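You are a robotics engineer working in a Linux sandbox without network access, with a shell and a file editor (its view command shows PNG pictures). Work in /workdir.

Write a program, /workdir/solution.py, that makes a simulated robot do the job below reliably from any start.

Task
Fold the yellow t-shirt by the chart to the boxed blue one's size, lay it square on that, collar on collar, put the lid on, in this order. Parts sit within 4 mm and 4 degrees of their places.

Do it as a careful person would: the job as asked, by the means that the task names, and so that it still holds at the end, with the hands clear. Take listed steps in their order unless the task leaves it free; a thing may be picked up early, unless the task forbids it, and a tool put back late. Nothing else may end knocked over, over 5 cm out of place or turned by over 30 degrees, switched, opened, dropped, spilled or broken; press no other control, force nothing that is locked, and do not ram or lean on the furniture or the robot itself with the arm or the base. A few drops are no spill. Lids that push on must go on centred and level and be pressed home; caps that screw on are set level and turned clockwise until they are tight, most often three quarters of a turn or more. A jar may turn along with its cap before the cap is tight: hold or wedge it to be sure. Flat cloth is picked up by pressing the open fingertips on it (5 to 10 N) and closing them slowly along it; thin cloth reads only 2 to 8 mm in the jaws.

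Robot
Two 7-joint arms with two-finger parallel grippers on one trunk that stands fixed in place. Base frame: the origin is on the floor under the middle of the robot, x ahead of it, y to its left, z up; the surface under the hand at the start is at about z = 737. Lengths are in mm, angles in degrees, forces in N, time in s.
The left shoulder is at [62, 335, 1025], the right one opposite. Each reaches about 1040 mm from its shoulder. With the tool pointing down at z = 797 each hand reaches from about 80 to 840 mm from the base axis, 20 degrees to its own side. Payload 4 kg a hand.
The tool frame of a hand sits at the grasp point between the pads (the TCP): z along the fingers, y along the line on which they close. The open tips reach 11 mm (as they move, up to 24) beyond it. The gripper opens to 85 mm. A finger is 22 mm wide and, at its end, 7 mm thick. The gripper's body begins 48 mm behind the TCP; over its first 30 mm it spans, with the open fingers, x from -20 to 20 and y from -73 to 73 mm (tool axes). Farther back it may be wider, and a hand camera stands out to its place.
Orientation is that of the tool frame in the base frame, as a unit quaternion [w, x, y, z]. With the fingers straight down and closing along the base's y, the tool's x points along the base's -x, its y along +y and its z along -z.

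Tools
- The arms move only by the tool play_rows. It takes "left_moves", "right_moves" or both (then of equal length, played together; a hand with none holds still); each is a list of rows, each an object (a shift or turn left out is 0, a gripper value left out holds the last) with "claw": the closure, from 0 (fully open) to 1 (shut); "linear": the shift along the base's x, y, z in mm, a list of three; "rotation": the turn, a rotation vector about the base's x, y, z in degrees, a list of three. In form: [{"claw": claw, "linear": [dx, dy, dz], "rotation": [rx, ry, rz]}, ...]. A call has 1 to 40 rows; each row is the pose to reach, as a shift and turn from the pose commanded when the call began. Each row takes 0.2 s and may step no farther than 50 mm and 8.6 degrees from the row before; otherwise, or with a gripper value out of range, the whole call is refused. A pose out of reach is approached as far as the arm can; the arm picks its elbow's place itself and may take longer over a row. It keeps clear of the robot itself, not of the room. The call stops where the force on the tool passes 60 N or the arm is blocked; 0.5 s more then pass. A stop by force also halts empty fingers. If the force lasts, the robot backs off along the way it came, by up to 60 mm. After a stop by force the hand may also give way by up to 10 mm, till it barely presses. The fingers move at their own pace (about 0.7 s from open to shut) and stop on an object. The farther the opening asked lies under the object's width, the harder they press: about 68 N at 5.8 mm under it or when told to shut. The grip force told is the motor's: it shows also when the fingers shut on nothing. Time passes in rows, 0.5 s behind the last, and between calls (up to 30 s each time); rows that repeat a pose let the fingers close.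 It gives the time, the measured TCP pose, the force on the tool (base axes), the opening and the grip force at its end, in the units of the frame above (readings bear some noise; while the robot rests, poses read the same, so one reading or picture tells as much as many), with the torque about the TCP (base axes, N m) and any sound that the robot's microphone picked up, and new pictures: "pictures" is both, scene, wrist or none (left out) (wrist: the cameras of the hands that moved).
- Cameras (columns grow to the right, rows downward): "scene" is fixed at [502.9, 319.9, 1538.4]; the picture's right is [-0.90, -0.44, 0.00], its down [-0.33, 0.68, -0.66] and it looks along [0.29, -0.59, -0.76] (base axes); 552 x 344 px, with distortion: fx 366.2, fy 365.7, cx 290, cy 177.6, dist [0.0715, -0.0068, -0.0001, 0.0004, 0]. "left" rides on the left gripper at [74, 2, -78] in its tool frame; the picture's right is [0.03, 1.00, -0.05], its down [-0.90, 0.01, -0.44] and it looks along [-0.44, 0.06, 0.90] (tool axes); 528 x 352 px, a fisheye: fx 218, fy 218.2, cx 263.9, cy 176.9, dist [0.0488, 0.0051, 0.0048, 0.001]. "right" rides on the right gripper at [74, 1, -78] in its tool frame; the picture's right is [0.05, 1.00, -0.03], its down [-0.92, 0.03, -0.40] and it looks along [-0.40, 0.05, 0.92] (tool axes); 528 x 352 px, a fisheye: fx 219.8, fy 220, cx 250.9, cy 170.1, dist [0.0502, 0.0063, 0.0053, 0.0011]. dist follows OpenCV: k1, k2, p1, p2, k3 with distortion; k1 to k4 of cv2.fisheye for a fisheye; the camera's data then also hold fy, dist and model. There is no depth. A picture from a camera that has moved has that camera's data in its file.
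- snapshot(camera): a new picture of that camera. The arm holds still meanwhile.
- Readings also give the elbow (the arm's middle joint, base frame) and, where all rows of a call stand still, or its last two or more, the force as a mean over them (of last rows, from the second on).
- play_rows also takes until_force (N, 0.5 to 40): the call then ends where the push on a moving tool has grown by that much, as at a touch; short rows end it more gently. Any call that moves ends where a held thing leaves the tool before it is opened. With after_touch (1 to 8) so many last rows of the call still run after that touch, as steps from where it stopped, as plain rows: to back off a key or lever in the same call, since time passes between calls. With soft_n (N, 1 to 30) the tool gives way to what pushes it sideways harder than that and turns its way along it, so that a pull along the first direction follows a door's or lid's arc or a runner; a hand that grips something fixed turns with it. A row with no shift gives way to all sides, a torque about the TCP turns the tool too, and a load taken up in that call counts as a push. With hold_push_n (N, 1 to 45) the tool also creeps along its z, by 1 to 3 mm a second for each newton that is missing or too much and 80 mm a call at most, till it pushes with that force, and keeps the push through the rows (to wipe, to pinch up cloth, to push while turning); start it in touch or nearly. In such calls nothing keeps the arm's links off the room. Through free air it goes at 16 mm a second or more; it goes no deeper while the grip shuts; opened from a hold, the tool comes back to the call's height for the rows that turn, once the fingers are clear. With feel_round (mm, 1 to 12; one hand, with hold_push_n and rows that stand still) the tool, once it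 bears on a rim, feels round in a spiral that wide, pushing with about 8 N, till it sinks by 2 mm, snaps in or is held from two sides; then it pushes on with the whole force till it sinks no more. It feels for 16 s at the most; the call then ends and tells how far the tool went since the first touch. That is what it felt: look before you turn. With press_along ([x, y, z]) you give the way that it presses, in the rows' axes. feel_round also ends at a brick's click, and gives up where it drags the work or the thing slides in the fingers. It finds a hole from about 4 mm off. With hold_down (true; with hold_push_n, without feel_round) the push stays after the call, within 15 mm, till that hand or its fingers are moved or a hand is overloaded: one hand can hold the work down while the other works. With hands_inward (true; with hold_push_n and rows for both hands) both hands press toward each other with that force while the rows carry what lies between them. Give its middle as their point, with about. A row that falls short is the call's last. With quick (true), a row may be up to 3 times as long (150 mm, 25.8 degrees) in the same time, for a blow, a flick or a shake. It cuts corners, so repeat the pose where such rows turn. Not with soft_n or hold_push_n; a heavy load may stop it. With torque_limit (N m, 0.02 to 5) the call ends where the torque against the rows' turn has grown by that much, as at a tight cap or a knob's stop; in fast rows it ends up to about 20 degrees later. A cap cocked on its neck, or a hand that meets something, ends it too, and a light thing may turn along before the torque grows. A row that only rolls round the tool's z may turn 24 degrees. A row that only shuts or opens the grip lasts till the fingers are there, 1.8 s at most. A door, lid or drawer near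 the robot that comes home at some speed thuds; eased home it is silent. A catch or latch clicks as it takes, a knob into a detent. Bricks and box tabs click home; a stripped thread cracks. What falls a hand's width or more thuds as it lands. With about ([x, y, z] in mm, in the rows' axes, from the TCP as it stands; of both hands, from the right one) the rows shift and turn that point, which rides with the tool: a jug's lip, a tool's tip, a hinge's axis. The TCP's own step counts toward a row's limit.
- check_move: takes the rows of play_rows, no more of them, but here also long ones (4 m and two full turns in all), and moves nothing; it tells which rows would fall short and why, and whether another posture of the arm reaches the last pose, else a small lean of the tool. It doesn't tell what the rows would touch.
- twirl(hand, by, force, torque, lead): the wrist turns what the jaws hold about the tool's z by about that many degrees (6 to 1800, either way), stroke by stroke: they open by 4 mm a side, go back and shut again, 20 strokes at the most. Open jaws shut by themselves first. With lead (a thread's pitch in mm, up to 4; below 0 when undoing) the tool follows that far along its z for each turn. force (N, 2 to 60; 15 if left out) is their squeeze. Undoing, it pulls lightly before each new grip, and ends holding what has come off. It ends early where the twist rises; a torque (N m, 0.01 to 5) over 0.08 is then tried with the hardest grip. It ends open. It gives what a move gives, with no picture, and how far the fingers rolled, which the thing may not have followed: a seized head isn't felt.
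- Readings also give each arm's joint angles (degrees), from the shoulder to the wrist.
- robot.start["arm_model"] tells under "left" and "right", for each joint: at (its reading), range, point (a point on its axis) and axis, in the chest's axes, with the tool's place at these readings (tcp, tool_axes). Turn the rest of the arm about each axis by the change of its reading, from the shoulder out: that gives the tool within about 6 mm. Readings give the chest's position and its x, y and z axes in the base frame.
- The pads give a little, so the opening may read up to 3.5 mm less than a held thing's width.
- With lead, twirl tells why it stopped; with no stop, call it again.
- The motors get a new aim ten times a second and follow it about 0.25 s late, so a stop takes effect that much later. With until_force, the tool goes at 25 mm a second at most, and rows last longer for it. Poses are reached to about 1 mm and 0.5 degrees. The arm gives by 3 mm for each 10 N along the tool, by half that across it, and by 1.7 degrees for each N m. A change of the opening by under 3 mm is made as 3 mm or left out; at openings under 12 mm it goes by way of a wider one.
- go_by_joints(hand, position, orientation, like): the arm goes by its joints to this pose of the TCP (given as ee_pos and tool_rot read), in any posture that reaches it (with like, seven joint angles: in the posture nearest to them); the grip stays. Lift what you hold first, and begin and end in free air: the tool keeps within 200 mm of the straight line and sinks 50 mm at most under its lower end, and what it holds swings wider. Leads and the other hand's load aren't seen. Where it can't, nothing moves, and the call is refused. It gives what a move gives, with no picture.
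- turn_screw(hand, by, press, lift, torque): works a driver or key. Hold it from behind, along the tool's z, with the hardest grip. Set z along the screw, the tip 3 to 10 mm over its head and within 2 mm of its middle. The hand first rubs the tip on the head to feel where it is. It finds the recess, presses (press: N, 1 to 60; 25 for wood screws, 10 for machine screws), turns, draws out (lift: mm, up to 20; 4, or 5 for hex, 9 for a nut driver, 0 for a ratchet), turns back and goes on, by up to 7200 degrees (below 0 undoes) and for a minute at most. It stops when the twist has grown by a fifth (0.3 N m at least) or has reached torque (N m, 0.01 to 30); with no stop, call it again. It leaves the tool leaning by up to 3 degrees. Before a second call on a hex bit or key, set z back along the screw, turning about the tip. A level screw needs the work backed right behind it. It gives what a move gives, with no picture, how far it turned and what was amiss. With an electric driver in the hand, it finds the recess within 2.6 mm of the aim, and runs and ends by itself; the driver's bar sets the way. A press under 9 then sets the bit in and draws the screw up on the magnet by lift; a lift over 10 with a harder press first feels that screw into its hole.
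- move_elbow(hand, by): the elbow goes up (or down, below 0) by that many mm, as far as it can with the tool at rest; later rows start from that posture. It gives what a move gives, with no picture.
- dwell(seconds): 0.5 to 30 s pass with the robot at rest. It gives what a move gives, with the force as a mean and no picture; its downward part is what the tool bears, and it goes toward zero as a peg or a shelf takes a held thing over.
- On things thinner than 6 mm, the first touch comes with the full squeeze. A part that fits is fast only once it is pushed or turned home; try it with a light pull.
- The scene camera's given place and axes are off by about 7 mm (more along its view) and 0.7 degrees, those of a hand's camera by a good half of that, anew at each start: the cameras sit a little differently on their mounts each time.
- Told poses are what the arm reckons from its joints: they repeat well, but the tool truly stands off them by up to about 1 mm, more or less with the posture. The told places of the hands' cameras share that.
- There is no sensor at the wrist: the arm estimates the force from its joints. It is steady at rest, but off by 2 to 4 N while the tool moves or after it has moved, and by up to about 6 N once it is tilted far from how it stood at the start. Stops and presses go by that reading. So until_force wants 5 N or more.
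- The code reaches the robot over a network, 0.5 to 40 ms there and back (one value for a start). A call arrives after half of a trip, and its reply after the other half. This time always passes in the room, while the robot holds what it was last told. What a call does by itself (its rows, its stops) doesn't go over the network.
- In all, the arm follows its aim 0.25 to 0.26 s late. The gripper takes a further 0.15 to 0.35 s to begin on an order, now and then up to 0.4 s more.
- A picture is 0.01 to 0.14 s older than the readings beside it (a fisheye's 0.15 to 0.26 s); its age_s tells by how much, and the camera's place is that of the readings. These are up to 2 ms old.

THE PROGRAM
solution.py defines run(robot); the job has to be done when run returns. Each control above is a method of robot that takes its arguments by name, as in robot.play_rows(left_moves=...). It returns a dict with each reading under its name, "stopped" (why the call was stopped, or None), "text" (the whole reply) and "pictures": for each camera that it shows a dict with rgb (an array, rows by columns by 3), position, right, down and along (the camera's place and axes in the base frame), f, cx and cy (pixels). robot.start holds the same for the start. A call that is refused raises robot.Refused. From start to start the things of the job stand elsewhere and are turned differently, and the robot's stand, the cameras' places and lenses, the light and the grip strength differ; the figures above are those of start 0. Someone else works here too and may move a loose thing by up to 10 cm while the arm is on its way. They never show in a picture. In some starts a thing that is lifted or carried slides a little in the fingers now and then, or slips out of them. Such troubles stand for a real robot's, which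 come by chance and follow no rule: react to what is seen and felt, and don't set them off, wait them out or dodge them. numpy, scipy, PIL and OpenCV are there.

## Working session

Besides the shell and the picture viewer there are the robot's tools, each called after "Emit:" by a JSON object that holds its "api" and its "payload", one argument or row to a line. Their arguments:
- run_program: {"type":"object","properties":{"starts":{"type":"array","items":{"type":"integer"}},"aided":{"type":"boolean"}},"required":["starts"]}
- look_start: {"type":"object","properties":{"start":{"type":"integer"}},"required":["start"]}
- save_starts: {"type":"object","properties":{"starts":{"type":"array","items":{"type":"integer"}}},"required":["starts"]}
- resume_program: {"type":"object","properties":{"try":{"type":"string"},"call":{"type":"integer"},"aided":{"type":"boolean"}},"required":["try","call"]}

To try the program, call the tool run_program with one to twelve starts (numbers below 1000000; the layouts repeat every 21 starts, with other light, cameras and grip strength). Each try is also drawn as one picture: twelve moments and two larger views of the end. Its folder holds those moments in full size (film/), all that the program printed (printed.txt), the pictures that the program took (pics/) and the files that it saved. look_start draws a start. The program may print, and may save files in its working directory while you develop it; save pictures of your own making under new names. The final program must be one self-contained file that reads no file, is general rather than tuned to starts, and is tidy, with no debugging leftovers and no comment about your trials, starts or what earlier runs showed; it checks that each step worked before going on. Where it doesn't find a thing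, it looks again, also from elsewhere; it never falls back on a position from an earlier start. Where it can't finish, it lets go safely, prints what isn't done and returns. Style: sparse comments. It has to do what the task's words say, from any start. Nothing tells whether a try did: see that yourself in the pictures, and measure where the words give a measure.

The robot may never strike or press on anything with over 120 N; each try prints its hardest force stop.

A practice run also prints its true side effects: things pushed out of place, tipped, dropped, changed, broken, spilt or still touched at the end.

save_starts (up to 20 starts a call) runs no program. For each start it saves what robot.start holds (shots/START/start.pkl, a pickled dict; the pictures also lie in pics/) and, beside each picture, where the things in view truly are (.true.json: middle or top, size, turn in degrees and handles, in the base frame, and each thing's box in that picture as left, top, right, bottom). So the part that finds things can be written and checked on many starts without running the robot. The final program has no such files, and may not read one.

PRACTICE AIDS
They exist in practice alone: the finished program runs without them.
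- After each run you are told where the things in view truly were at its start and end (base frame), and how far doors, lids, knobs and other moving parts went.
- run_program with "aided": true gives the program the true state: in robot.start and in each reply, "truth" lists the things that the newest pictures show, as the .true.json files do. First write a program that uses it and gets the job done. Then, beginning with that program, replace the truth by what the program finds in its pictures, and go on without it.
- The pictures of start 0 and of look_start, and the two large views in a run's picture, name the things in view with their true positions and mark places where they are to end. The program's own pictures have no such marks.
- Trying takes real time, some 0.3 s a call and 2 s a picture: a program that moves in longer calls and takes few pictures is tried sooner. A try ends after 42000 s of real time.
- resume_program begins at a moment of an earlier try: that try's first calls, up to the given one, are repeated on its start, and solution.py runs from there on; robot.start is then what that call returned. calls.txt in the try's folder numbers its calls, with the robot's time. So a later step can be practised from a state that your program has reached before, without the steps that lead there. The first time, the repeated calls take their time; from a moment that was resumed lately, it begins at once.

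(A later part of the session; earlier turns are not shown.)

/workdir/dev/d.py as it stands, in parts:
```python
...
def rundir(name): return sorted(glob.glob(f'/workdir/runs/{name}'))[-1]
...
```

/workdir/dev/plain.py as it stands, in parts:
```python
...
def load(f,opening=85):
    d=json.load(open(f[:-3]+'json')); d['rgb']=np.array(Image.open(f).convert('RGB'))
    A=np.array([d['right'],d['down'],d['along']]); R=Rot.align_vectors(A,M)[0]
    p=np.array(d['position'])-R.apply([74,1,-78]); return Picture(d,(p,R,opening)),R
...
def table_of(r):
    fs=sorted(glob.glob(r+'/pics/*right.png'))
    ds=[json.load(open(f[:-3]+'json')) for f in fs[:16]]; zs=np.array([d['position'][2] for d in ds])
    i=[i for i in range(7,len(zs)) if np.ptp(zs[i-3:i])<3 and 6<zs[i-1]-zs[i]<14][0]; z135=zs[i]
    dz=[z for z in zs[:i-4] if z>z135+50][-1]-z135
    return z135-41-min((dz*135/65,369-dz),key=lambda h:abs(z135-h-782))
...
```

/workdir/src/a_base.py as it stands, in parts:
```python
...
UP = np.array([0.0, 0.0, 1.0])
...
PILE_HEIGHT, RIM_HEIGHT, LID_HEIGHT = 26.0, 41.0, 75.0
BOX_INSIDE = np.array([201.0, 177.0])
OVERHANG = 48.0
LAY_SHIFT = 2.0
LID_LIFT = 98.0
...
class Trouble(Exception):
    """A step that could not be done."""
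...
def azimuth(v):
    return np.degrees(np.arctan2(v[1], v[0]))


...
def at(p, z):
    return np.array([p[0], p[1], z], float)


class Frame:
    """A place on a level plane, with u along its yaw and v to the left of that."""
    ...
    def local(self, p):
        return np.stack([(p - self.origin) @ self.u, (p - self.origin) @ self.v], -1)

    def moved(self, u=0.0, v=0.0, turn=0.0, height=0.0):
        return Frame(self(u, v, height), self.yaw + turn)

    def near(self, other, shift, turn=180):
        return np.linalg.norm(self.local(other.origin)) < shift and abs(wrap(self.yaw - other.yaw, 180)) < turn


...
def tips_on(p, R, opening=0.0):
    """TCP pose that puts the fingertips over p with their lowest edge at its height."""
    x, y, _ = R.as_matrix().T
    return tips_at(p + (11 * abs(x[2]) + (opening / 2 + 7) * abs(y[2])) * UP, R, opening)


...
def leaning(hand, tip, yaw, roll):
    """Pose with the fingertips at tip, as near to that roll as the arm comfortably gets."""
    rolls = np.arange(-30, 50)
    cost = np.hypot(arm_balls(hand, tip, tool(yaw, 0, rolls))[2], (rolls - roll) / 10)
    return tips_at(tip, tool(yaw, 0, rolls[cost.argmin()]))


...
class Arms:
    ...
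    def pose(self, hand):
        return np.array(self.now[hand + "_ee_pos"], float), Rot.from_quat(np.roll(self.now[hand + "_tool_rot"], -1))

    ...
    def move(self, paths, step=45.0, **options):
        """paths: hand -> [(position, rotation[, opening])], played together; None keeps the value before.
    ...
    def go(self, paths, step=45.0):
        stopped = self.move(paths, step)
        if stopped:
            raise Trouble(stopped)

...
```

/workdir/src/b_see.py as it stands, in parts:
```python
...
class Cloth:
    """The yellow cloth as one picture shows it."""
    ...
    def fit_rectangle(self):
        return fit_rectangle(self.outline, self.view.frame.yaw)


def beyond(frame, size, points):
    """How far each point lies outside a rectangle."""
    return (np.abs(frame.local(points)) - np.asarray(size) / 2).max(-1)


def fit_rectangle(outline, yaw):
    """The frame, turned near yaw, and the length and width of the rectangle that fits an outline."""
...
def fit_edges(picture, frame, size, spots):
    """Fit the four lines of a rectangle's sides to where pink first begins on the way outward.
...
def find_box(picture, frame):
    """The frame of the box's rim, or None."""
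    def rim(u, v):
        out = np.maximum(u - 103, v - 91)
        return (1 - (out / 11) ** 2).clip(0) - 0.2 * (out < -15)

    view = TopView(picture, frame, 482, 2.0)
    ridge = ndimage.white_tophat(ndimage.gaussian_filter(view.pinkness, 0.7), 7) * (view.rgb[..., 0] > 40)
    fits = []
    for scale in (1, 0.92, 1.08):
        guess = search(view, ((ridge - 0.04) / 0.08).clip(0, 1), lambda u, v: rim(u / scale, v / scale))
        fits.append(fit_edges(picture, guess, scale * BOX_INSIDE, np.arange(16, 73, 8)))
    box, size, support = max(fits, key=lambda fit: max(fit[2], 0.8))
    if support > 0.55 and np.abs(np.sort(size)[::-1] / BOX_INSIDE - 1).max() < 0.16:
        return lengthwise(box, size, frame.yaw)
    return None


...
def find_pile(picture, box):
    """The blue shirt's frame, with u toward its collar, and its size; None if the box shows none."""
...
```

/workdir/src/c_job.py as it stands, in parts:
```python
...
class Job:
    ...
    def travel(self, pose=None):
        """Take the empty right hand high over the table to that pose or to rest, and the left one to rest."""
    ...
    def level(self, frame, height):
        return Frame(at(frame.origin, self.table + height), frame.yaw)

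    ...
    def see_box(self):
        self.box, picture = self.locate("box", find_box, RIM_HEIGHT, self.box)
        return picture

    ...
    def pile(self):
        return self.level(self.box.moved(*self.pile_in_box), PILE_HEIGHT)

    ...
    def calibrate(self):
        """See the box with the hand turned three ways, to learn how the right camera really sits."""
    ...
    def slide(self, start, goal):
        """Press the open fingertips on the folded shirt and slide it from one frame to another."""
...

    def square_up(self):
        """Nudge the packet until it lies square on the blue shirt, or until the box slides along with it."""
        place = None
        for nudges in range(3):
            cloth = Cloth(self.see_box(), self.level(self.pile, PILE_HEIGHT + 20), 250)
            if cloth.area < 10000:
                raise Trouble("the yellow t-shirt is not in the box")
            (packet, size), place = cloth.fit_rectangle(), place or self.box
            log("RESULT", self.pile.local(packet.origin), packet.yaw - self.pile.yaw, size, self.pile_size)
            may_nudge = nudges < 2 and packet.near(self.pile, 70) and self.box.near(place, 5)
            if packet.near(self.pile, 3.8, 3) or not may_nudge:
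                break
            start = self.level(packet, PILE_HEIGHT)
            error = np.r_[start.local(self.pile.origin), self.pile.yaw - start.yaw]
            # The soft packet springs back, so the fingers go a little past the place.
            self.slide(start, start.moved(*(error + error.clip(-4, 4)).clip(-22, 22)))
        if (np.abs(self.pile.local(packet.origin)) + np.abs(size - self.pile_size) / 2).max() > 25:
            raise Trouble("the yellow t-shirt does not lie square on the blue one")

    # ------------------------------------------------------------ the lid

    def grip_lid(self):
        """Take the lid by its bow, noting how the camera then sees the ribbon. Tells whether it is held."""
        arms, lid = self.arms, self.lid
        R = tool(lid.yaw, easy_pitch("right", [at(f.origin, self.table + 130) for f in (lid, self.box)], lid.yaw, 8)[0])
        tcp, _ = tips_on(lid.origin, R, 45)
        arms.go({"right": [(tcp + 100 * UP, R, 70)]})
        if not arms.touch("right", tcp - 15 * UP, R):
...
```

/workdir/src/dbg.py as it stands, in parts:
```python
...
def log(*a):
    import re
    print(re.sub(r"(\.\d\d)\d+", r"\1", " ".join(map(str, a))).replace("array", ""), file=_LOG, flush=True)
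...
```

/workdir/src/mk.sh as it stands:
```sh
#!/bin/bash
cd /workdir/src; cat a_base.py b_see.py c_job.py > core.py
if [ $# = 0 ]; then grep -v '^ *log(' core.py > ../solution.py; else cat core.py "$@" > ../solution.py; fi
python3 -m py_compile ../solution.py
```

View /workdir/tmp/a.png

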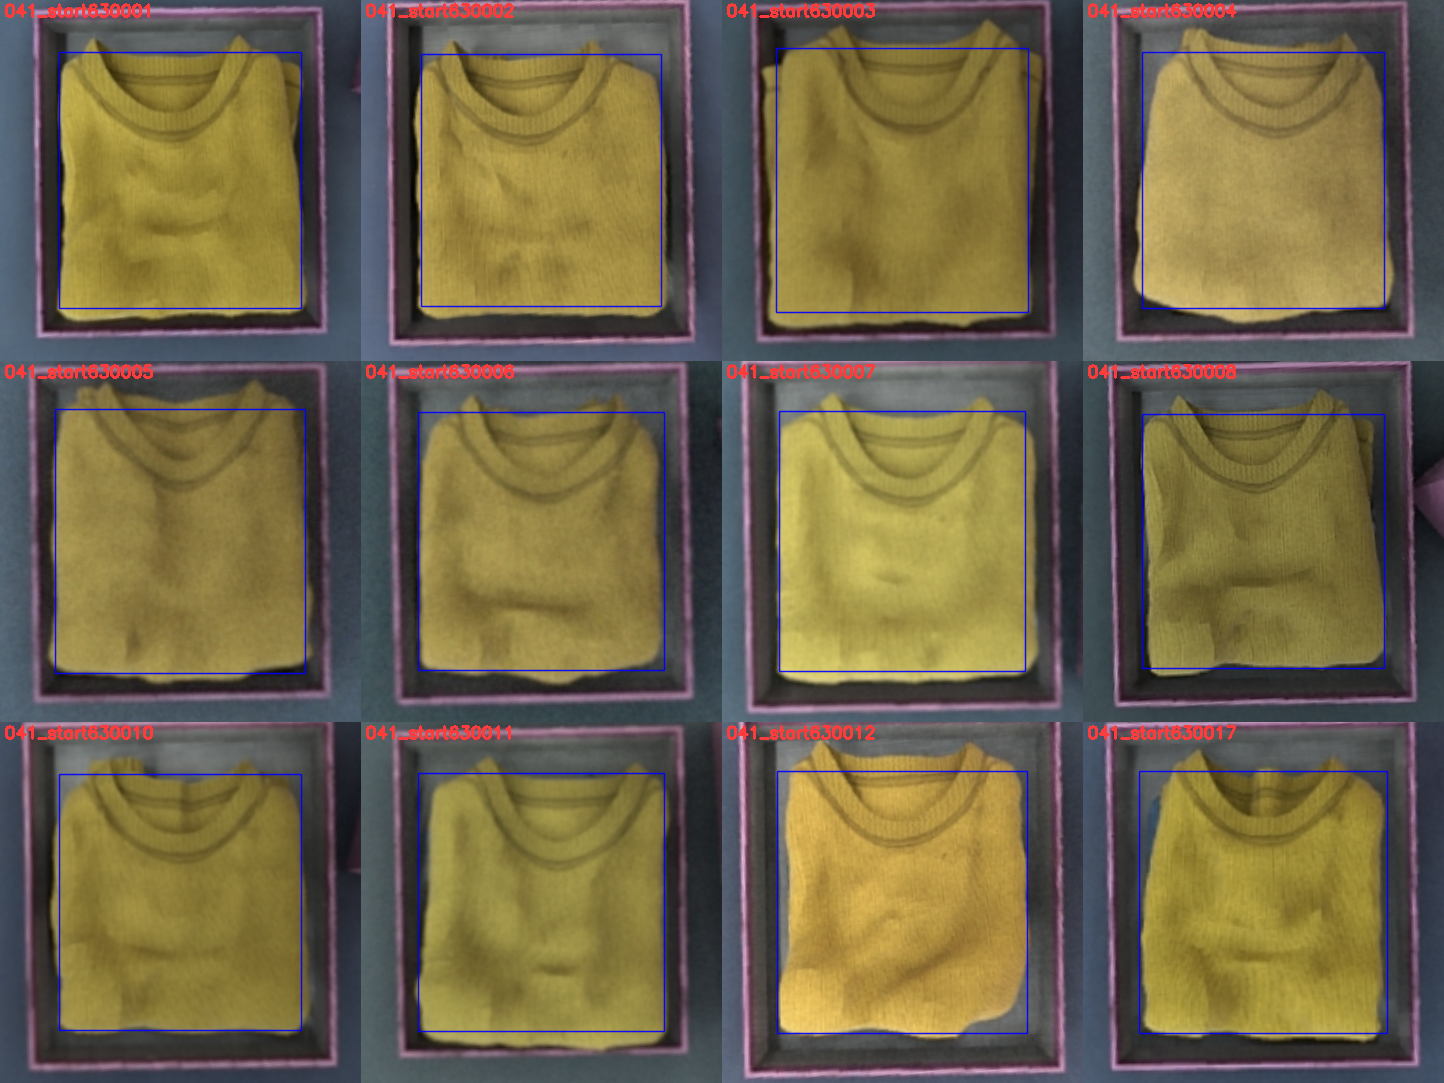

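```bash
cd /workdir/src && for f in a_base b_see c_job; do cp $f.py old/${f:0:1}041.py; done && cp ../solution.py old/solution041.py && python3 - <<'E'
def edit(f,a,b):
    s=open(f).read(); assert s.count(a)==1,(f,a); open(f,'w').write(s.replace(a,b))
edit('a_base.py','OVERHANG = 48.0','RIM_SPOTS = np.arange(16, 73, 8)\nOVERHANG = 48.0')
edit('a_base.py','LAY_SHIFT = 2.0','LAY_SHIFT = 2.5')
edit('b_see.py','np.arange(16, 73, 8)','RIM_SPOTS')
s=open('c_job.py').read()
a=s.index('    def square_up(self):'); b=s.index('    # ------------------------------------------------------------ the lid')
s=s[:a]+'''    def draw_along(self, picture, shift):
        """Draw the packet along the box with one finger, while the other holds the wall from outside."""
        inner = fit_edges(picture, self.box, BOX_INSIDE, RIM_SPOTS)[1][0]
        way = np.sign(shift) * self.box.u
        wall = self.level(self.box, PILE_HEIGHT + 1).origin + (inner / 2 + 6) * way
        R = leaning("right", wall - 40 * way, self.box.yaw - 90, 0)[1]
        openings = np.linspace(80, 75 - abs(shift), 3)
        (p, _, _), *closing = ((*tips_on(wall - opening / 2 * way, R, opening), opening) for opening in openings)
        self.arms.go({"right": [(p + 120 * UP, R, 80), (p + 33 * UP, R)]})
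        self.arms.move({"right": [(p, R)]}, until_force=7)
        if self.arms.pose("right")[0][2] < p[2] + 5:
            self.arms.move({"right": closing + [(None, None)]})

    def square_up(self):
        """Nudge the packet until it lies square on the blue shirt, unless the box slides along with it."""
        place = None
        for nudges in range(4):
            cloth = Cloth(self.see_box(), self.level(self.pile, PILE_HEIGHT + 20), 250)
            if cloth.area < 10000:
                raise Trouble("the yellow t-shirt is not in the box")
            (packet, size), place = cloth.fit_rectangle(), place or self.box
            log("RESULT", self.pile.local(packet.origin), packet.yaw - self.pile.yaw, size, self.pile_size, place.local(self.box.origin), beyond(packet, size, cloth.outline).max())
            may_nudge = nudges < 3 and packet.near(self.pile, 70) and self.box.near(place, 20)
            if packet.near(self.pile, 3.7, 3) or not may_nudge:
                break
            start = self.level(packet, PILE_HEIGHT)
            error = np.r_[start.local(self.pile.origin), self.pile.yaw - start.yaw].clip(-16, 16)
            if abs(error[0]) > abs(error[1]) and abs(error[2]) < 3:
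                self.draw_along(cloth.picture, error[0] * start.u @ self.box.u)
            else:
                # The soft packet springs back, so the fingers go a little past the place.
                self.slide(start, start.moved(*error + error.clip(-4, 4)))
        if (np.abs(self.pile.local(packet.origin)) + np.abs(size - self.pile_size) / 2).max() > 25:
            raise Trouble("the yellow t-shirt does not lie square on the blue one")

'''+s[b:]
open('c_job.py','w').write(s)
E
./mk.sh; cd ../dev; cat > mkstate.py <<'E'
from plain import *
S=[]
for name in sys.argv[1:]:
    r=rundir('*_start'+name)
    fs=sorted(glob.glob(r+'/pics/*right.png')); tz=table_of(r)
    zs=np.array([json.load(open(f[:-3]+'json'))['position'][2] for f in fs])
    i=[i for i in range(7,len(zs)) if np.ptp(zs[i-3:i])<3 and 6<zs[i-1]-zs[i]<14][0]
    pic,R=load(fs[i]); b=find_box(pic,Frame(at(pic.position,tz+41),azimuth(R.apply([0,1,0]))+90)); pile,ps=find_pile(pic,b)
    L=[l.split() for l in open(r+'/calls.txt') if l[0].isdigit()]
    j=max(k for k,l in enumerate(L) if l[-1]=='go_by_joints'); n=[l for l in L[j:] if l[-1]=='snapshot'][1]
    print(os.path.basename(r),n)
    S.append([float(x) for x in (float(n[1]),tz,*b.origin,b.yaw,*b.local(pile.origin),pile.yaw-b.yaw,*ps)])
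open('/workdir/src/t6.py','w').write(f'''
STATES = {S}
def run(robot):
    s = min(STATES, key=lambda s: abs(s[0] - robot.start["t"]) + np.hypot(*(np.array(s[2:4]) - robot.start["pictures"]["right"]["position"][:2])) / 20)
    job = Job(robot)
    job.table, job.box, job.pile_in_box, job.pile_size = s[1], Frame(s[2:5], s[5]), s[6:9], np.array(s[9:])
    job.edge = job.box.moved(-150)
    job.calibrate()
    job.square_up()
    job.travel()
''')
E
python3 mkstate.py 630007 630011 630012 210006 420018 78; cd ../src; ./mk.sh dbg.py t6.py
```

```text
041_start630007 ['119', '207.4', 's', 'snapshot']
041_start630011 ['119', '209.8', 's', 'snapshot']
041_start630012 ['105', '186.3', 's', 'snapshot']
039_start210006 ['115', '203.4', 's', 'snapshot']
040_start420018 ['115', '203.5', 's', 'snapshot']
037_start78 ['126', '219.3', 's', 'snapshot']
```

```bash
cd /workdir; ls; ls src src/old | head -80; cat src/mk.sh; cat src/t6.py; md5sum solution.py src/old/solution041.py
```

```text
__pycache__
dev
pics
runs
shots
solution.py
src
start0
tmp
src:
a_base.py
b_see.py
c_job.py
core.py
dbg.py
ed.py
mk.sh
old
res.py
t1.py
t2.py
t3.py
t4.py
t5.py
t6.py

src/old:
a019.py
a025.py
a026.py
a027.py
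a035.py
a037.py
a040.py
a041.py
b026.py
b027.py
b035.py
b037.py
b040.py
b041.py
c019.py
c025.py
c026.py
c027.py
c035.py
c037.py
c040.py
c041.py
c_job_018.py
solution041.py
#!/bin/bash
cd /workdir/src; cat a_base.py b_see.py c_job.py > core.py
if [ $# = 0 ]; then grep -v '^ *log(' core.py > ../solution.py; else cat core.py "$@" > ../solution.py; fi
python3 -m py_compile ../solution.py

STATES = [[207.4, 742.7, 395.89130508787366, -582.8105383266204, 783.7, -36.48406774441494, -5.3660967353343665, -0.46961800218460337, -0.9383954516198898, 160.65679195252008, 152.60758531516214], [209.8, 739.9000000000001, 438.6236140076445, -546.8041696535797, 780.9000000000001, -40.86843675246277, -5.6034429661940885, -0.2735880467845415, -0.8642393145357232, 160.53380876505616, 152.75808687222872], [186.3, 748.8, 755.4533041567906, -242.34328377136063, 789.8, 3.7448166118444135, -5.367287170406449, -0.5348793323860515, -0.8915624926540255, 162.63392350335042, 154.8109968332931], [203.4, 742.9000000000001, 687.4081950961855, -261.7827492561148, 783.9000000000001, -2.396195734888792, -5.51119552083981, -0.4327604422607663, -0.94107183151471, 160.62374686636988, 152.85292544150707], [203.5, 745.7538461538463, 567.8714111211914, -362.59417155105393, 786.7538461538463, -15.660095299944246, -4.845916950008936, -0.3324020276143814, -1.0474582937255796, 157.68691962940386, 149.91966942850704], [219.3, 731.7, 697.8200143448453, -224.3823893836427, 772.7, 13.496960789957129, -5.147272492504621, -0.3735655598923732, -0.6271387493114737, 158.4195593428766, 150.52949732209663]]
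def run(robot):
    s = min(STATES, key=lambda s: abs(s[0] - robot.start["t"]) + np.hypot(*(np.array(s[2:4]) - robot.start["pictures"]["right"]["position"][:2])) / 20)
    job = Job(robot)
    job.table, job.box, job.pile_in_box, job.pile_size = s[1], Frame(s[2:5], s[5]), s[6:9], np.array(s[9:])
    job.edge = job.box.moved(-150)
    job.calibrate()
    job.square_up()
    job.travel()
644fc9490c036fae0eb39181b34b2202  solution.py
d73fab137991c4a9df57f19570c91d95  src/old/solution041.py
```

```bash
cd /workdir; cat src/c_job.py
```

```text
# ---------------------------------------------------------------- the job

class Job:
    def __init__(self, robot):
        self.arms = arms = Arms(robot)
        self.first = {camera: arms.picture(camera, robot.start) for camera in robot.start["pictures"]}
        self.table, self.scale = ROUGH_TABLE_Z, 1.0
        self.shirt = self.packet = self.edge = self.box = self.lid = None
        self.pile_in_box = self.pile_size = self.lid_grip = self.ribbon = None
        picture, (p, R) = self.first["right"], arms.pose("right")
        eye, along = R.inv().apply([picture.position - p, picture.axes[2]])
        top = np.arctan2(along[0], along[2]) + 0.96 * picture.data["cy"] / picture.data["fy"]
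        tips = np.arctan2(11 - eye[0], 11 - eye[2])
        self.window = eye, np.degrees(top + tips) / 2, (top - tips) / 2

    # ------------------------------------------------------------ getting about

    def rest(self, hand):
        return np.array([430, 370 * SIDE[hand], self.table + 260]), tool(0)

    def withdraw(self):
        paths = {}
        for hand, (p, _) in self.arms.aim.items():
            if p[2] < self.table + 170:
                home = unit(at(SHOULDER[hand] - p, 0))
                paths[hand] = [(at(p + 15 * home, max(p[2], self.table + 110)), None),
                               (at(p + 50 * home + (0, 50 * SIDE[hand], 0), self.table + 190), None)]
        if paths:
            self.arms.move(paths)

    def travel(self, pose=None):
        """Take the empty right hand high over the table to that pose or to rest, and the left one to rest."""
        self.withdraw()
        paths = {"left": [(*self.rest("left"), 85)], "right": [(*(pose or self.rest("right")), 85)]}
        self.arms.move(paths)
        twisted = list(filter(self.arms.is_twisted, SIDE))
        for hand in twisted:
            self.arms.go_elbow_up(hand, *self.rest(hand))
        if twisted:
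            self.arms.move(paths)

    def look(self, frame, radius):
        """A picture by the right hand that shows that far round the frame's origin, from as near above as it gets."""
        eye, middle, spread = self.window
        height = min(radius / np.tan(spread), self.table + 410 - frame.origin[2])
        for back in range(0, 500, 10):
            p = frame(height=height) + back * unit(at(SHOULDER["right"] - frame.origin, 0))
            pitch, roll = -np.degrees(np.arctan(frame.local(p) / height))
            R = tool(frame.yaw, pitch - middle, roll)
            p = p - R.apply(eye)
            if np.linalg.norm(wrist_of(p, R) - SHOULDER["right"]) < WRIST_REACH - 10:
                break
        self.travel((p, R))
        return self.arms.pictures("right")[0]

    def choose(self, options):
        """hand -> poses for the easiest of the options, each hand -> Track, that both arms can follow."""
        plans = []
        for margin in (50, 70, 35):
            plans.append(sorted((plan_tracks(tracks, margin) for tracks in options), key=lambda plan: plan[0]))
            for cost, poses in plans[-1][:2]:
                whole = {hand: [(path[0][0] + offset, path[0][1]) for offset in way_in(hand)] + path
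                         for hand, path in poses.items()}
                log("plan", margin, cost, {h: [tilt_of(path[i][1]) for i in (0, len(path) // 3, 2 * len(path) // 3, -1)] for h, path in poses.items()})
                if cost < plans[-1][0][0] + 10 and self.arms.can_follow(whole):
                    return poses
        return plans[0][0][1]

    def come_down(self, cloth, poses, opening):
        """Set the hands on the cloth, unless it no longer lies as it was seen."""
        stopped = self.arms.move({hand: [(p + offset, R, opening) for offset in way_in(hand)]
                                  for hand, (p, R) in poses.items()})
        if stopped or any(cloth.has_moved(picture) for picture in self.arms.pictures(*poses)):
            return False
        self.arms.move({hand: [pose] for hand, pose in poses.items()}, until_force=25)
        return all(self.arms.pose(hand)[0][2] < p[2] + 12 for hand, (p, _) in poses.items())

    def level(self, frame, height):
        return Frame(at(frame.origin, self.table + height), frame.yaw)

    # ------------------------------------------------------------ finding things

    def spot_yellow(self, pictures):
        views = [TopView(picture, Frame([650, -100, self.table]), 750, 10.0) for picture in pictures]
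        votes = ndimage.gaussian_filter(sum(view.yellow.astype(float) for view in views), 6)
        return [Frame(views[0].points.reshape(-1, 3)[votes.argmax()])] if votes.max() > 0.4 else []

    def see_cloth(self, guesses, height, radius):
        """The yellow cloth, seen whole and from above."""
        for guess in guesses + [Frame([650, y, 0]) for y in (0, -300, 300)]:
            frame = self.level(guess, height)
            for tries in range(3):
                cloth = Cloth(self.look(frame, radius + 25 * tries), frame)
                if cloth.area < 10000:
                    break
                middle = Frame(cloth.points.mean(0), frame.yaw)
                if middle.near(frame, 90) and (cloth.whole or tries):
                    return cloth
                frame = middle
        raise Trouble("the yellow t-shirt is not in sight")

    def see_shirt(self):
        cloth = self.see_cloth([self.shirt.moved(SHIRT_MIDDLE + 8)], 3, 195)
        self.shirt, self.scale = cloth.fit_shirt(self.level(self.shirt, 3))
        return cloth

    def see_packet(self, height, radius):
        cloth = self.see_cloth([self.packet], height, radius)
        self.packet, size = cloth.fit_rectangle()
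        return cloth, size

    def locate(self, name, finder, height, guess):
        """The frame of the box or the lid, measured from straight above it, and that picture."""
        places = [(guess, 135)] * bool(guess) + [(self.edge.moved(200, v), 200) for v in (-350, -580, -100, 150)]
        for place, radius in places:
            frame = self.level(place, height)
            for _ in range(4):
                picture = self.look(frame, radius)
                found = finder(picture, Frame(frame.origin, self.edge.yaw))
                if not found:
                    break
                if radius == 135 and found.near(frame, 12, 4):
                    return found, picture
                frame, radius = found, 135
        raise Trouble(f"the {name} is not in sight")

    def see_box(self):
        self.box, picture = self.locate("box", find_box, RIM_HEIGHT, self.box)
        return picture

    def see_lid(self):
        self.lid, _ = self.locate("lid", find_lid, LID_HEIGHT, self.lid)

    @property
    def pile(self):
        return self.level(self.box.moved(*self.pile_in_box), PILE_HEIGHT)

    def touch_table(self, cloth):
        spots = [self.level(self.shirt, 0)(u, v) for v in (230, 290, -190) for u in (60, 130)]
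        p = max(spots, key=lambda spot: min(cloth.gap(spot), cloth.room(spot) / 2, 60))
        R = tool(self.shirt.yaw, easy_pitch("left", [p], self.shirt.yaw)[0])
        tcp, _ = tips_on(p, R, 36)
        self.arms.go({"left": [(tcp + 150 * UP, R, 36), (tcp + 35 * UP, R)], "right": [self.rest("right")]})
        if not self.arms.touch("left", tcp - 40 * UP, R):
            raise Trouble("the table was not felt")
        self.table += self.arms.pose("left")[0][2] - tcp[2]

    def calibrate(self):
        """See the box with the hand turned three ways, to learn how the right camera really sits."""
        rows, places = [], []
        for turn in (-75, 0, 75):
            frame = Frame(self.box.origin, azimuth(self.box.origin - SHOULDER["right"]) + turn)
            box = find_box(self.look(frame, 140), self.box)
            if not box:
                return False
            rows += list(np.c_[self.arms.pose("right")[1].as_matrix()[:2, :2], np.eye(2)])
            places += list(box.origin[:2])
        x, misfit = np.linalg.lstsq(rows, places, rcond=None)[:2]
        log("calib", x, misfit)
        if misfit.sum() > 6 or np.hypot(*x[:2]) > 15:
            return False
        self.arms.camera_error["right"][:2] += x[:2]
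        return True

    def survey(self):
        self.arms.go({hand: self.arms.swing(hand, self.rest(hand)[0], 0) for hand in SIDE})
        cloth = self.see_cloth(self.spot_yellow(self.first.values()), 3, 250)
        self.shirt, _ = cloth.fit_shirt()
        self.touch_table(cloth)
        for u in (100, 30, 160):
            hem = self.level(self.shirt, 0)
            self.edge = self.edge or find_edge(self.look(hem.moved(u), 190), hem)
        if not self.edge:
            raise Trouble("the table's edge is not in sight")
        for _ in range(3):
            self.see_box()
            if self.calibrate():
                break
        found = find_pile(self.see_box(), self.box) or find_pile(self.look(self.box.moved(turn=40), 160), self.box)
        if not found:
            raise Trouble("the blue t-shirt is not in sight")
        pile, self.pile_size = found
        self.pile_in_box = *self.box.local(pile.origin), pile.yaw - self.box.yaw

    # ------------------------------------------------------------ laying the shirt flat

    def stroke(self, cloth, goal):
        """Pin the shirt with one hand and sweep the turned-over part out to goal with the other."""
        gap = cloth.gap(goal)
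        crease = cloth.outline[np.linalg.norm(cloth.outline - goal, axis=1) < 1.2 * gap + 10]
        way = unit(goal - crease.mean(0))
        track = at(goal, self.table + 3.5) + np.outer(np.arange(-2 * gap - 15, -0.55 * gap), way)
        track = track[:max(np.cumprod(cloth.room(track) > 22).sum(), 2)]
        places = cloth.view.points[cloth.view.depth(cloth.mask) > 35]
        apart = cKDTree(track).query(places)[0]
        behind = (goal - places) @ way / np.linalg.norm(goal - places, axis=1)
        pin = at(places[np.argmax(behind + np.minimum(apart, 130) / 200 + apart / 3000)], self.table - 1)
        # Cloth that is let go taut springs away, so the sweep ends short of the goal and backs off as it rises.
        back = track[-1] - np.outer((8, 25, 40), way) + np.outer((10, 22, 50), UP)
        sweep, options = np.vstack([np.linspace(track[0], track[-1], len(track) // 20 + 2), back]), []
        for (hand, holder), turn, pin_turn in product(OTHER.items(), (90, -90), (0, 70)):
            outward = azimuth(track[0] - SHOULDER[hand])
            yaw, pin_yaw = outward + wrap(azimuth(way) + turn - outward), self.shirt.yaw + pin_turn * SIDE[holder]
            if abs(yaw - outward) < 125:
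                options.append({hand: Track(sweep, yaw, [(0, 0)] * 2, [(40, 30)] * 2),
                                holder: Track(np.tile(pin, (len(sweep), 1)), pin_yaw, [(0, 0)], [(40, 40)])})
        poses = self.choose(options)
        if self.come_down(cloth, {hand: path[0] for hand, path in poses.items()}, 0):
            self.arms.move({hand: path[1:] for hand, path in poses.items()})

    def spread(self, sides):
        """Smooth the shirt until the given sides lie flat. Returns the cloth as it then lies."""
        marks = np.vstack([SHIRT_MARKS * (1, side, 1) for side in sides])
        for strokes in range(8):
            cloth = self.see_shirt()
            goals = self.shirt(*self.scale * marks.T[:2])
            excess = cloth.gap(goals) - marks[:, 2]
            log("gaps", cloth.gap(goals))
            if excess.max() < 2 * strokes:
                return cloth
            if excess.max() > 160:
                break
            self.stroke(cloth, goals[np.argmax(cloth.gap(goals) * (excess > 0))])
        raise Trouble("the t-shirt would not lie flat")

    # ------------------------------------------------------------ folding

    def pinch(self, cloth, grips, outward, span):
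        """Pinch up cloth at hand -> (point, rotation). The inner finger stays put, so the shirt is not dragged."""
        def pose(hand, opening):
            p, R = grips[hand]
            return tips_on(at(p + outward * opening / 2, self.table - 2.5), R, opening)

        if not self.come_down(cloth, {hand: pose(hand, span) for hand in grips}, span):
            return False
        openings = np.linspace(span, 0, 5)[1:]
        self.arms.move({hand: [(*pose(hand, o), o) for o in openings] + [(None, None)] for hand in grips})
        if all(map(self.arms.holds, grips)):
            return True
        self.release(outward)
        return False

    def release(self, way):
        """Open while sliding on, so that the trailing finger wipes the pinched edge flat."""
        paths = {}
        for hand, (p, R) in self.arms.aim.items():
            p = at(p, max(p[2], tips_on(at(p, self.table + 6), R)[0][2]))
            steps = ((3, 1), (6, 2), (12, 3), (25, 4), (46, 9), (30, 50))
            paths[hand] = [(p + along * way + height * UP, R, 30) for along, height in steps]
        self.arms.move(paths)

    def aim_at_collar(self, cloth, poses):
        """Bend the rest of the hem's path toward the collar end, which strays as the strip is drawn along."""
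        pull = at(tips_of(*poses["left"][PULL_STEPS]) - tips_of(*poses["left"][0]), 0)
        crease, seen = self.level(Frame(self.packet.origin + pull, self.packet.yaw), 5), []
        for side, picture in zip(SIDE.values(), self.arms.pictures(*SIDE)):
            outline = Cloth(picture, crease, 250).outline
            u, v = crease.local(outline).T
            seen.append(outline[(u > 95) & (side * v > -20)])
        along, aside = crease.local(crease.origin + cloth.stray(np.vstack(seen) - pull))
        log("STRAY", along, aside)
        for hand, path in poses.items():
            shift = (along - SIDE[hand] * aside / 4) * crease.u + 0.8 * aside * crease.v
            path[STEER_STEP:] = [(p + min(k / 3, 1) * shift, R) for k, (p, R) in enumerate(path[STEER_STEP:], 1)]

    def turn_over(self, cloth, options, way, span, steer=None):
        """Pinch an edge, carry it along a fold path and let it go; if a hand loses it, lay it back."""
        poses = self.choose(options)
        if not self.pinch(cloth, {hand: (tips_of(*path[0]), path[0][1]) for hand, path in poses.items()}, -way, span):
            return False
        stopped = self.arms.move({hand: path[1:STEER_STEP if steer else -1] for hand, path in poses.items()}, step=30)
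        if steer and not stopped:
            steer(cloth, poses)
            stopped = self.arms.move({hand: path[STEER_STEP:-1] for hand, path in poses.items()}, step=30)
        if not stopped and all(map(self.arms.holds, SIDE)):
            self.release(way)
            return True
        arcs = {hand: path[PULL_STEPS:-1] for hand, path in poses.items()}
        reached = np.argmin(sum(np.linalg.norm([p - self.arms.pose(hand)[0] for p, _ in arc], axis=1)
                                for hand, arc in arcs.items()))
        self.arms.move({hand: arc[reached::-1] for hand, arc in arcs.items()})
        self.release(-way)
        return False

    def fold_side(self, side, last):
< truncated lines 286-290 >
..., 0), -side * self.shirt.v
            sleeve, hem = self.scale * np.array([(266, 181), (36, 109)]) - (0, 2 * tries)
            # The first fold also draws the shirt away from the box, to make room for the second.
            room = cloth.room(shirt(sleeve[0], -side * sleeve[1]))
            pull = 0 if last or room > 80 else 92 - room
            # A corner that is tucked under is pinched farther in.
            hem_tuck, _, _, cuff_tuck, _ = cloth.gap(shirt(*self.scale * (HALF_SHIRT * (1, side)).T))
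            hem[0] += max(hem_tuck - 12, 0)
            sleeve[1] -= max(cuff_tuck - 3, 0)
            # The hem end is folded a little narrower, as it ends up under the collar end.
            paths = [fold_path(shirt(u, side * v), way, v - crease, pull, 5, 10 + u / 33)
                     for u, v, crease in ((*sleeve, half + 6), (*hem, half + 1))]
            far, near = (Track(path, shirt.yaw, tilts, give) for path in paths)
            if not self.turn_over(cloth, [{hand: far, other: near} for hand, other in OTHER.items()], way, 46):
                continue
            self.shirt = self.shirt.moved(v=side * pull)
            if last:
                self.packet = self.shirt.moved(SHIRT_MIDDLE)
                reach = self.see_packet(7, 200)[1][1] / 2
            else:
                outline = self.see_shirt().outline
                reach = np.percentile(side * self.shirt.local(outline)[:, 1], 90)
            log("reach", reach, half)
            if abs(reach - half) < 18:
                return
        raise Trouble("a side would not fold in neatly")

    def fold_hem(self):
        for _ in range(6):
            cloth, (length, width) = self.see_packet(7, 200)
            hem, crease = self.level(self.packet.moved(-length / 2), 0), length / 2
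            if self.edge.local(hem.origin)[0] < 0:
                missing = self.scale * HALF_SHIRT[-1, 0] + 25 - self.edge.local(hem(length))[0]
                self.slide(hem.moved(length - 50), hem.moved(length - 50 + missing))
                continue
            # Drawing the strip nearer first keeps its collar in reach.
            most = max(self.edge.local(hem(crease))[0] - 15, 95)
            grips = {hand: hem(28, side * (width / 2 - 26)) for hand, side in SIDE.items()}
            options = [{hand: Track(fold_path(grips[hand], hem.u, crease - 31, most - less, 18, 20),
                                    hem.yaw + 90 * side, [(-12, 0), (-16, 0), (-16, 0), (-16, 34 * side)],
                                    [(40, 0), (40, 40), (40, 40), (40, 30)]) for hand, side in SIDE.items()}
                       for less in (75, 40, 0)]
            if self.turn_over(cloth, options, hem.u, 40, self.aim_at_collar):
                hands = np.mean([tips_of(*pose) for pose in self.arms.aim.values()], 0)
                self.packet = Frame(hands, hem.yaw).moved(-crease / 2)
                return
        raise Trouble("the hem would not fold up")

    def fold(self):
        self.fold_side(1, last=False)
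        self.fold_side(-1, last=True)
        self.fold_hem()

    # ------------------------------------------------------------ into the box

    def slide(self, start, goal):
        """Press the open fingertips on the folded shirt and slide it from one frame to another."""
        yaw = self.edge.yaw
        pitches = {hand: easy_pitch(hand, [start.origin, goal.origin], yaw) for hand in SIDE}
        hand = min(SIDE, key=lambda hand: pitches[hand][1])
        (p, R), end = (tips_on(f(height=2), tool(yaw + f.yaw - start.yaw, pitches[hand][0]), 70) for f in (start, goal))
        self.arms.go({hand: [(p + 120 * UP, R, 70), (p + 33 * UP, R)], OTHER[hand]: [self.rest(OTHER[hand])]})
        self.arms.move({hand: [(p, R)]}, until_force=6)
        self.arms.move({hand: [(at(end[0], self.arms.aim[hand][0][2]), end[1])]}, step=18)
        self.packet = goal.moved(*start.local(self.packet.origin), self.packet.yaw - start.yaw)

    def clamp(self, grip):
        """Take the overhanging fold by its faces and lift it till the packet hangs."""
        def pose(u, v, height, roll):
            return tips_at(grip(u, v, height), tool(grip.yaw + 90, 0, -roll))

        approach = [pose(-52, -60, 130, 30), pose(-57, 0, 70, 55), pose(-52, 0, 4, 76), pose(0, 0, 0, 76)]
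        self.arms.move({"right": [pose(0, -60, 200, 0)]})
        self.arms.go_elbow_up("right", *approach[0])
        if not self.arms.move({"right": approach[1:]}):
            self.arms.move({"right": [(*pose(0, 0, 3 * k, 76), 85 - 85 * k / 4) for k in (1, 2, 3, 4, 4)]})
        if not self.arms.holds("right"):
            self.arms.move({"right": [(*step, 85) for step in approach[-2::-1]]})
            return False
        # Fingers that stay flatter than the packet keep its sides from curling under.
        lift = [pose(5, 0, 60, 76), pose(25, 0, 125, 65), pose(48, -30, 175, 40), pose(48, -60, 205, 0)]
        self.arms.move({"right": lift}, step=24)
        return self.arms.holds("right")

    def pick_up(self):
        """Slide the packet's fold out over the table's edge and take it. Returns its hanging and its whole length."""
        length = 0
        for _ in range(8):
            cloth, size = self.see_packet(14, 140)
            # What overhangs droops and looks short, so the fold is reckoned from the far end.
            length = max(length, size[0])
            if np.abs((length, size[1]) - self.pile_size).max() > 35:
                raise Trouble("the folded t-shirt is not the blue one's size")
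            fold = self.level(self.packet.moved(size[0] / 2 - length), 0)
            self.edge = find_edge(cloth.picture, self.edge.moved(80, self.edge.local(fold.origin)[1])) or self.edge
            overhang = -self.edge.local(fold.origin)[0]
            log("overhang", overhang, length - size[0])
            if not OVERHANG - 7 < overhang < OVERHANG + 10:
                aside = np.clip(min(fold.origin[1], cloth.room(cloth.outline).min() - 70), 0, 120)
                shift = (overhang - OVERHANG) * self.edge.u - aside * self.edge.v
                self.slide(fold.moved(115), Frame(fold(115) + shift, fold.yaw))
            elif self.clamp(fold.moved(overhang - 5)):
                return length - overhang + 5, length
        raise Trouble("the folded t-shirt could not be taken up")

    def lay_in(self):
        """Draw the hanging packet in over the box's rim at the collar end and lay it back, so that it ends face up."""
        def pose(u, height, roll):
            return leaning("right", self.pile(u, 0, height), self.pile.yaw - 90, roll)

        self.see_box()
        free, length = self.pick_up()
        halfway = (self.arms.aim["right"][0] + pose(150, free + 62, 0)[0]) / 2
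        path = [(halfway, tool((self.packet.yaw + self.pile.yaw) / 2))]
        for _ in range(3):
            self.arms.go({"right": path + [pose(150, free + 62, 0)]}, step=20)
            box = find_box(self.arms.pictures("right")[0], self.box)
            if not box or not box.near(self.box, 130, 45) or box.near(self.box, 15, 4):
                break
            self.box, path = box, []
        if not self.arms.holds("right"):
            raise Trouble("the folded t-shirt slipped out of the hand")
        end = length / 2 + LAY_SHIFT - free
        self.arms.move({"right": [pose(150, free + 22, 0), pose(90, free + 10, 10), pose(end + 68, 0.85 * free, 20),
                                  pose(end + 45, 0.65 * free, 30), pose(end + 18, 45, 40), pose(end, 26, 40)]}, step=20)
        p, R = self.arms.aim["right"]
        self.arms.move({"right": [(p - R.apply([0, 0, back]), R, 34) for back in (0, 0, 30, 80)]}, step=15)
        self.square_up()

    def draw_along(self, picture, shift):
        """Draw the packet along the box with one finger, while the other holds the wall from outside."""
        inner = fit_edges(picture, self.box, BOX_INSIDE, RIM_SPOTS)[1][0]
        way = np.sign(shift) * self.box.u
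        wall = self.level(self.box, PILE_HEIGHT + 1).origin + (inner / 2 + 6) * way
        R = leaning("right", wall - 40 * way, self.box.yaw - 90, 0)[1]
        openings = np.linspace(80, 75 - abs(shift), 3)
        (p, _, _), *closing = ((*tips_on(wall - opening / 2 * way, R, opening), opening) for opening in openings)
        self.arms.go({"right": [(p + 120 * UP, R, 80), (p + 33 * UP, R)]})
        self.arms.move({"right": [(p, R)]}, until_force=7)
        if self.arms.pose("right")[0][2] < p[2] + 5:
            self.arms.move({"right": closing + [(None, None)]})

    def square_up(self):
        """Nudge the packet until it lies square on the blue shirt, unless the box slides along with it."""
        place = None
        for nudges in range(4):
            cloth = Cloth(self.see_box(), self.level(self.pile, PILE_HEIGHT + 20), 250)
            if cloth.area < 10000:
                raise Trouble("the yellow t-shirt is not in the box")
            (packet, size), place = cloth.fit_rectangle(), place or self.box
            log("RESULT", self.pile.local(packet.origin), packet.yaw - self.pile.yaw, size, self.pile_size, place.local(self.box.origin), beyond(packet, size, cloth.outline).max())
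            may_nudge = nudges < 3 and packet.near(self.pile, 70) and self.box.near(place, 20)
            if packet.near(self.pile, 3.7, 3) or not may_nudge:
                break
            start = self.level(packet, PILE_HEIGHT)
            error = np.r_[start.local(self.pile.origin), self.pile.yaw - start.yaw].clip(-16, 16)
            if abs(error[0]) > abs(error[1]) and abs(error[2]) < 3:
                self.draw_along(cloth.picture, error[0] * start.u @ self.box.u)
            else:
                # The soft packet springs back, so the fingers go a little past the place.
                self.slide(start, start.moved(*error + error.clip(-4, 4)))
        if (np.abs(self.pile.local(packet.origin)) + np.abs(size - self.pile_size) / 2).max() > 25:
            raise Trouble("the yellow t-shirt does not lie square on the blue one")

    # ------------------------------------------------------------ the lid

    def grip_lid(self):
        """Take the lid by its bow, noting how the camera then sees the ribbon. Tells whether it is held."""
        arms, lid = self.arms, self.lid
        R = tool(lid.yaw, easy_pitch("right", [at(f.origin, self.table + 130) for f in (lid, self.box)], lid.yaw, 8)[0])
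        tcp, _ = tips_on(lid.origin, R, 45)
        arms.go({"right": [(tcp + 100 * UP, R, 70)]})
        if not arms.touch("right", tcp - 15 * UP, R):
            return False
        touch = at(tcp, arms.pose("right")[0][2])
        arms.go({"right": [(touch + 8 * UP, R)]})
        self.lid = lid.moved(height=touch[2] - tips_on(lid.origin, R, 70)[0][2])
        self.lid_grip = self.lid, *arms.aim["right"]
        self.ribbon = cross, _ = fit_ribbon(arms.pictures("right")[0], self.lid)
        if not cross or not cross.near(lid, 10, 5):
            return False
        arms.move({"right": [(None, None, 0)]})
        return arms.opening("right") > 20

    def move_lid(self, places, **options):
        """Move the held lid through (frame, height over the table). Tells whether it is still held."""
        lid, p, R = self.lid_grip
        path = [(self.level(frame, LID_HEIGHT + height)(*lid.local(p), p[2] - lid.origin[2]),
                 Rot.from_euler("z", frame.yaw - lid.yaw, degrees=True) * R) for frame, height in places]
        bow = self.arms.opening("right")
        self.arms.move({"right": path}, step=30, **options)
        self.arms.call("dwell", seconds=0.5)
        return self.arms.opening("right") > max(bow / 2, 5)

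    def seat_lid(self):
        """Lower the held lid over the box, allowing for how it has slid in the fingers. Tells whether it went home."""
        if not self.move_lid([(self.lid, LID_LIFT), (self.box, LID_LIFT)]):
            return False
        (cross, width), picture = self.ribbon, self.arms.pictures("right")[0]
        over = self.level(self.box, LID_HEIGHT + LID_LIFT)
        expected = over.moved(*self.lid.local(cross.origin), cross.yaw - self.lid.yaw)
        seen, seen_width = fit_ribbon(picture, expected)
        if not seen:
            return False
        # A lid that has sunk in the fingers shows a narrower ribbon.
        held = Frame(picture.position + (seen.origin - picture.position) * width / seen_width, seen.yaw)
        goal = self.box.moved(*held.local(expected.origin), expected.yaw - held.yaw)
        log("inhand", held.local(expected.origin), expected.yaw - held.yaw, held.origin[2] - expected.origin[2])
        below = self.arms.pose("right")[0][2] - held.origin[2]
        kept = self.move_lid([(goal, LID_LIFT - 15), (goal, -10)], until_force=10)
        log("SEAT", self.arms.pose("right")[0][2] - below - self.lid.origin[2], self.lid.origin[2] - self.table)
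        return kept and self.arms.pose("right")[0][2] - below < self.lid.origin[2] + 18

    def put_lid_on(self):
        self.lid = find_lid(self.see_box(), self.level(self.box, LID_HEIGHT))
        parking, home = None, False
        for _ in range(8):
            self.see_lid()
            log("LID", self.box.local(self.lid.origin), self.lid.yaw - self.box.yaw)
            if home and self.lid.near(self.box, 8, 4):
                return
            beside = not self.lid.near(self.box, 190)
            if beside and parking:
                self.see_box()
            held = self.grip_lid()
            # A lid that has fallen onto something is first stood level on the table again.
            level = beside and self.lid.origin[2] < self.table + LID_HEIGHT + 15
            parking = self.lid if level or not parking else parking
            home = held and level and self.seat_lid()
            if not home and self.arms.holds("right"):
                if self.move_lid([(self.box if level else self.lid, LID_LIFT + 15), (parking, LID_LIFT + 15)]):
                    self.move_lid([(parking, -10)], until_force=6)
            self.arms.move({"right": [(None, None, 70)]})
            self.lid = Frame(self.arms.aim["right"][0], self.box.yaw if home else self.lid.yaw)
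            self.arms.move({"right": [(self.lid(height=60), None)]})
        raise Trouble("the lid would not go on")

    def let_go(self):
        """Set down whatever is still held and take the hands away."""
        for hand in filter(self.arms.holds, SIDE):
            p = self.arms.aim[hand][0]
            self.arms.move({hand: [(at(p, min(p[2], self.table + 60)), None)]}, until_force=6)
            self.arms.move({hand: [(None, None, 70)]})
        self.travel()


def run(robot):
    job = Job(robot)
    steps = {"find the things": job.survey, "fold the yellow t-shirt": job.fold,
             "lay it on the blue one": job.lay_in, "put the lid on": job.put_lid_on}
    try:
        for name in list(steps):
            steps[name]()
            del steps[name]
    except Exception as trouble:
        print(f"Stopped: {trouble}. Not done: {', '.join(steps)}.")
    job.let_go()
```

Emit:
{"api": "resume_program", "payload": {
  "try": "041_start630007",
  "call": 119
}}

```text
start 630007: the program crashed; ended at 239 s after 22 calls; force stops 0; side effects: baby tee is still touched; picture: runs/042_start630007/film.png
truly, at the start (base frame, mm): yellow baby t-shirt middle [641.0, -327.0, 747.0], its own corners (two of the hem, then the upper outer ends) [[558.0, -255.0, 753.0], [571.0, -113.0, 748.0], [832.0, -215.0, 746.0], [577.0, -544.0, 746.0]], the middle of its top edge [765.0, -426.0, 745.0], 96% lying open; white bow lid middle [264.0, -776.0, 797.0], turned -130.0 degrees
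truly, at the end (base frame, mm): yellow baby t-shirt middle [390.0, -572.0, 776.0], its own corners (two of the hem, then the upper outer ends) [[477.0, -597.0, 781.0], [437.0, -661.0, 780.0], [421.0, -549.0, 768.0], [381.0, -601.0, 765.0]], the middle of its top edge [455.0, -629.0, 778.0], 27% lying open; white bow lid middle [264.0, -776.0, 797.0], turned -130.0 degrees; folded blue baby t-shirt middle [397.0, -579.0, 759.0]; baby gift box middle [397.0, -579.0, 764.0], turned -127.0 degrees
Traceback (most recent call last):
  File "solution.py", line 1230, in run
    job.square_up()
    ~~~~~~~~~~~~~^^
  File "solution.py", line 1213, in w
    try: r = fn(*a, **k)
             ~~^^^^^^^^^
  File "solution.py", line 1071, in square_up
    self.slide(start, start.moved(*error + error.clip(-4, 4)))
    ~~~~~~~~~~^^^^^^^^^^^^^^^^^^^^^^^^^^^^^^^^^^^^^^^^^^^^^^^^
  File "solution.py", line 1213, in w
    try: r = fn(*a, **k)
             ~~^^^^^^^^^
  File "solution.py", line 975, in slide
    self.packet = goal.moved(*start.local(self.packet.origin), self.packet.yaw - start.yaw)
                                          ^^^^^^^^^^^^^^^^^^
AttributeError: 'NoneType' object has no attribute 'origin'
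```

```bash
cd /workdir/src; sed -i 's/    job.edge = job.box.moved(-150)/    job.edge = job.box.moved(-150); job.packet = job.box/' t6.py; ./mk.sh dbg.py t6.py; cd ../runs/042_start630007; ls; grep -E "RESULT|calib" log.txt; cat calls.txt | tail -25 | cut -c1-200
```

```text
calls.txt
film
film.png
log.txt
p000_right.pkl
p003_right.pkl
p006_right.pkl
p009_right.pkl
p012_right.pkl
p019_right.pkl
pics
printed.txt
solution.py
state000.pk
state009.pk
state019.pk
#0 >>> calibrate
calib [  -0.2   -0.1  396.4 -583.1] [0.]
#9 === calibrate -> True
RESULT [-5.1 -3.3] 0.80 [167.1 162.4] [160.7 152.6] [0. 0.] 10.15
RESULT [-2.7 -3.7] 0.06 [167.4 159.4] [160.7 152.6] [-3.2  0. ] 11.06
117 206.4 s play_rows
118 207.4 s dwell
119 207.4 s snapshot
120 210.1 s play_rows
121 211.1 s dwell
122 211.2 s snapshot
123 214.2 s play_rows
124 215.2 s dwell
125 215.2 s snapshot
126 218.1 s play_rows
127 219.1 s dwell
128 219.1 s snapshot
129 222.0 s play_rows
130 223.0 s dwell
131 223.0 s snapshot
132 226.7 s play_rows
133 228.6 s play_rows
134 229.7 s play_rows
135 231.0 s play_rows
136 233.9 s play_rows
137 234.9 s dwell
138 234.9 s snapshot
139 236.6 s play_rows
140 238.4 s play_rows
141 239.2 s play_rows
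```

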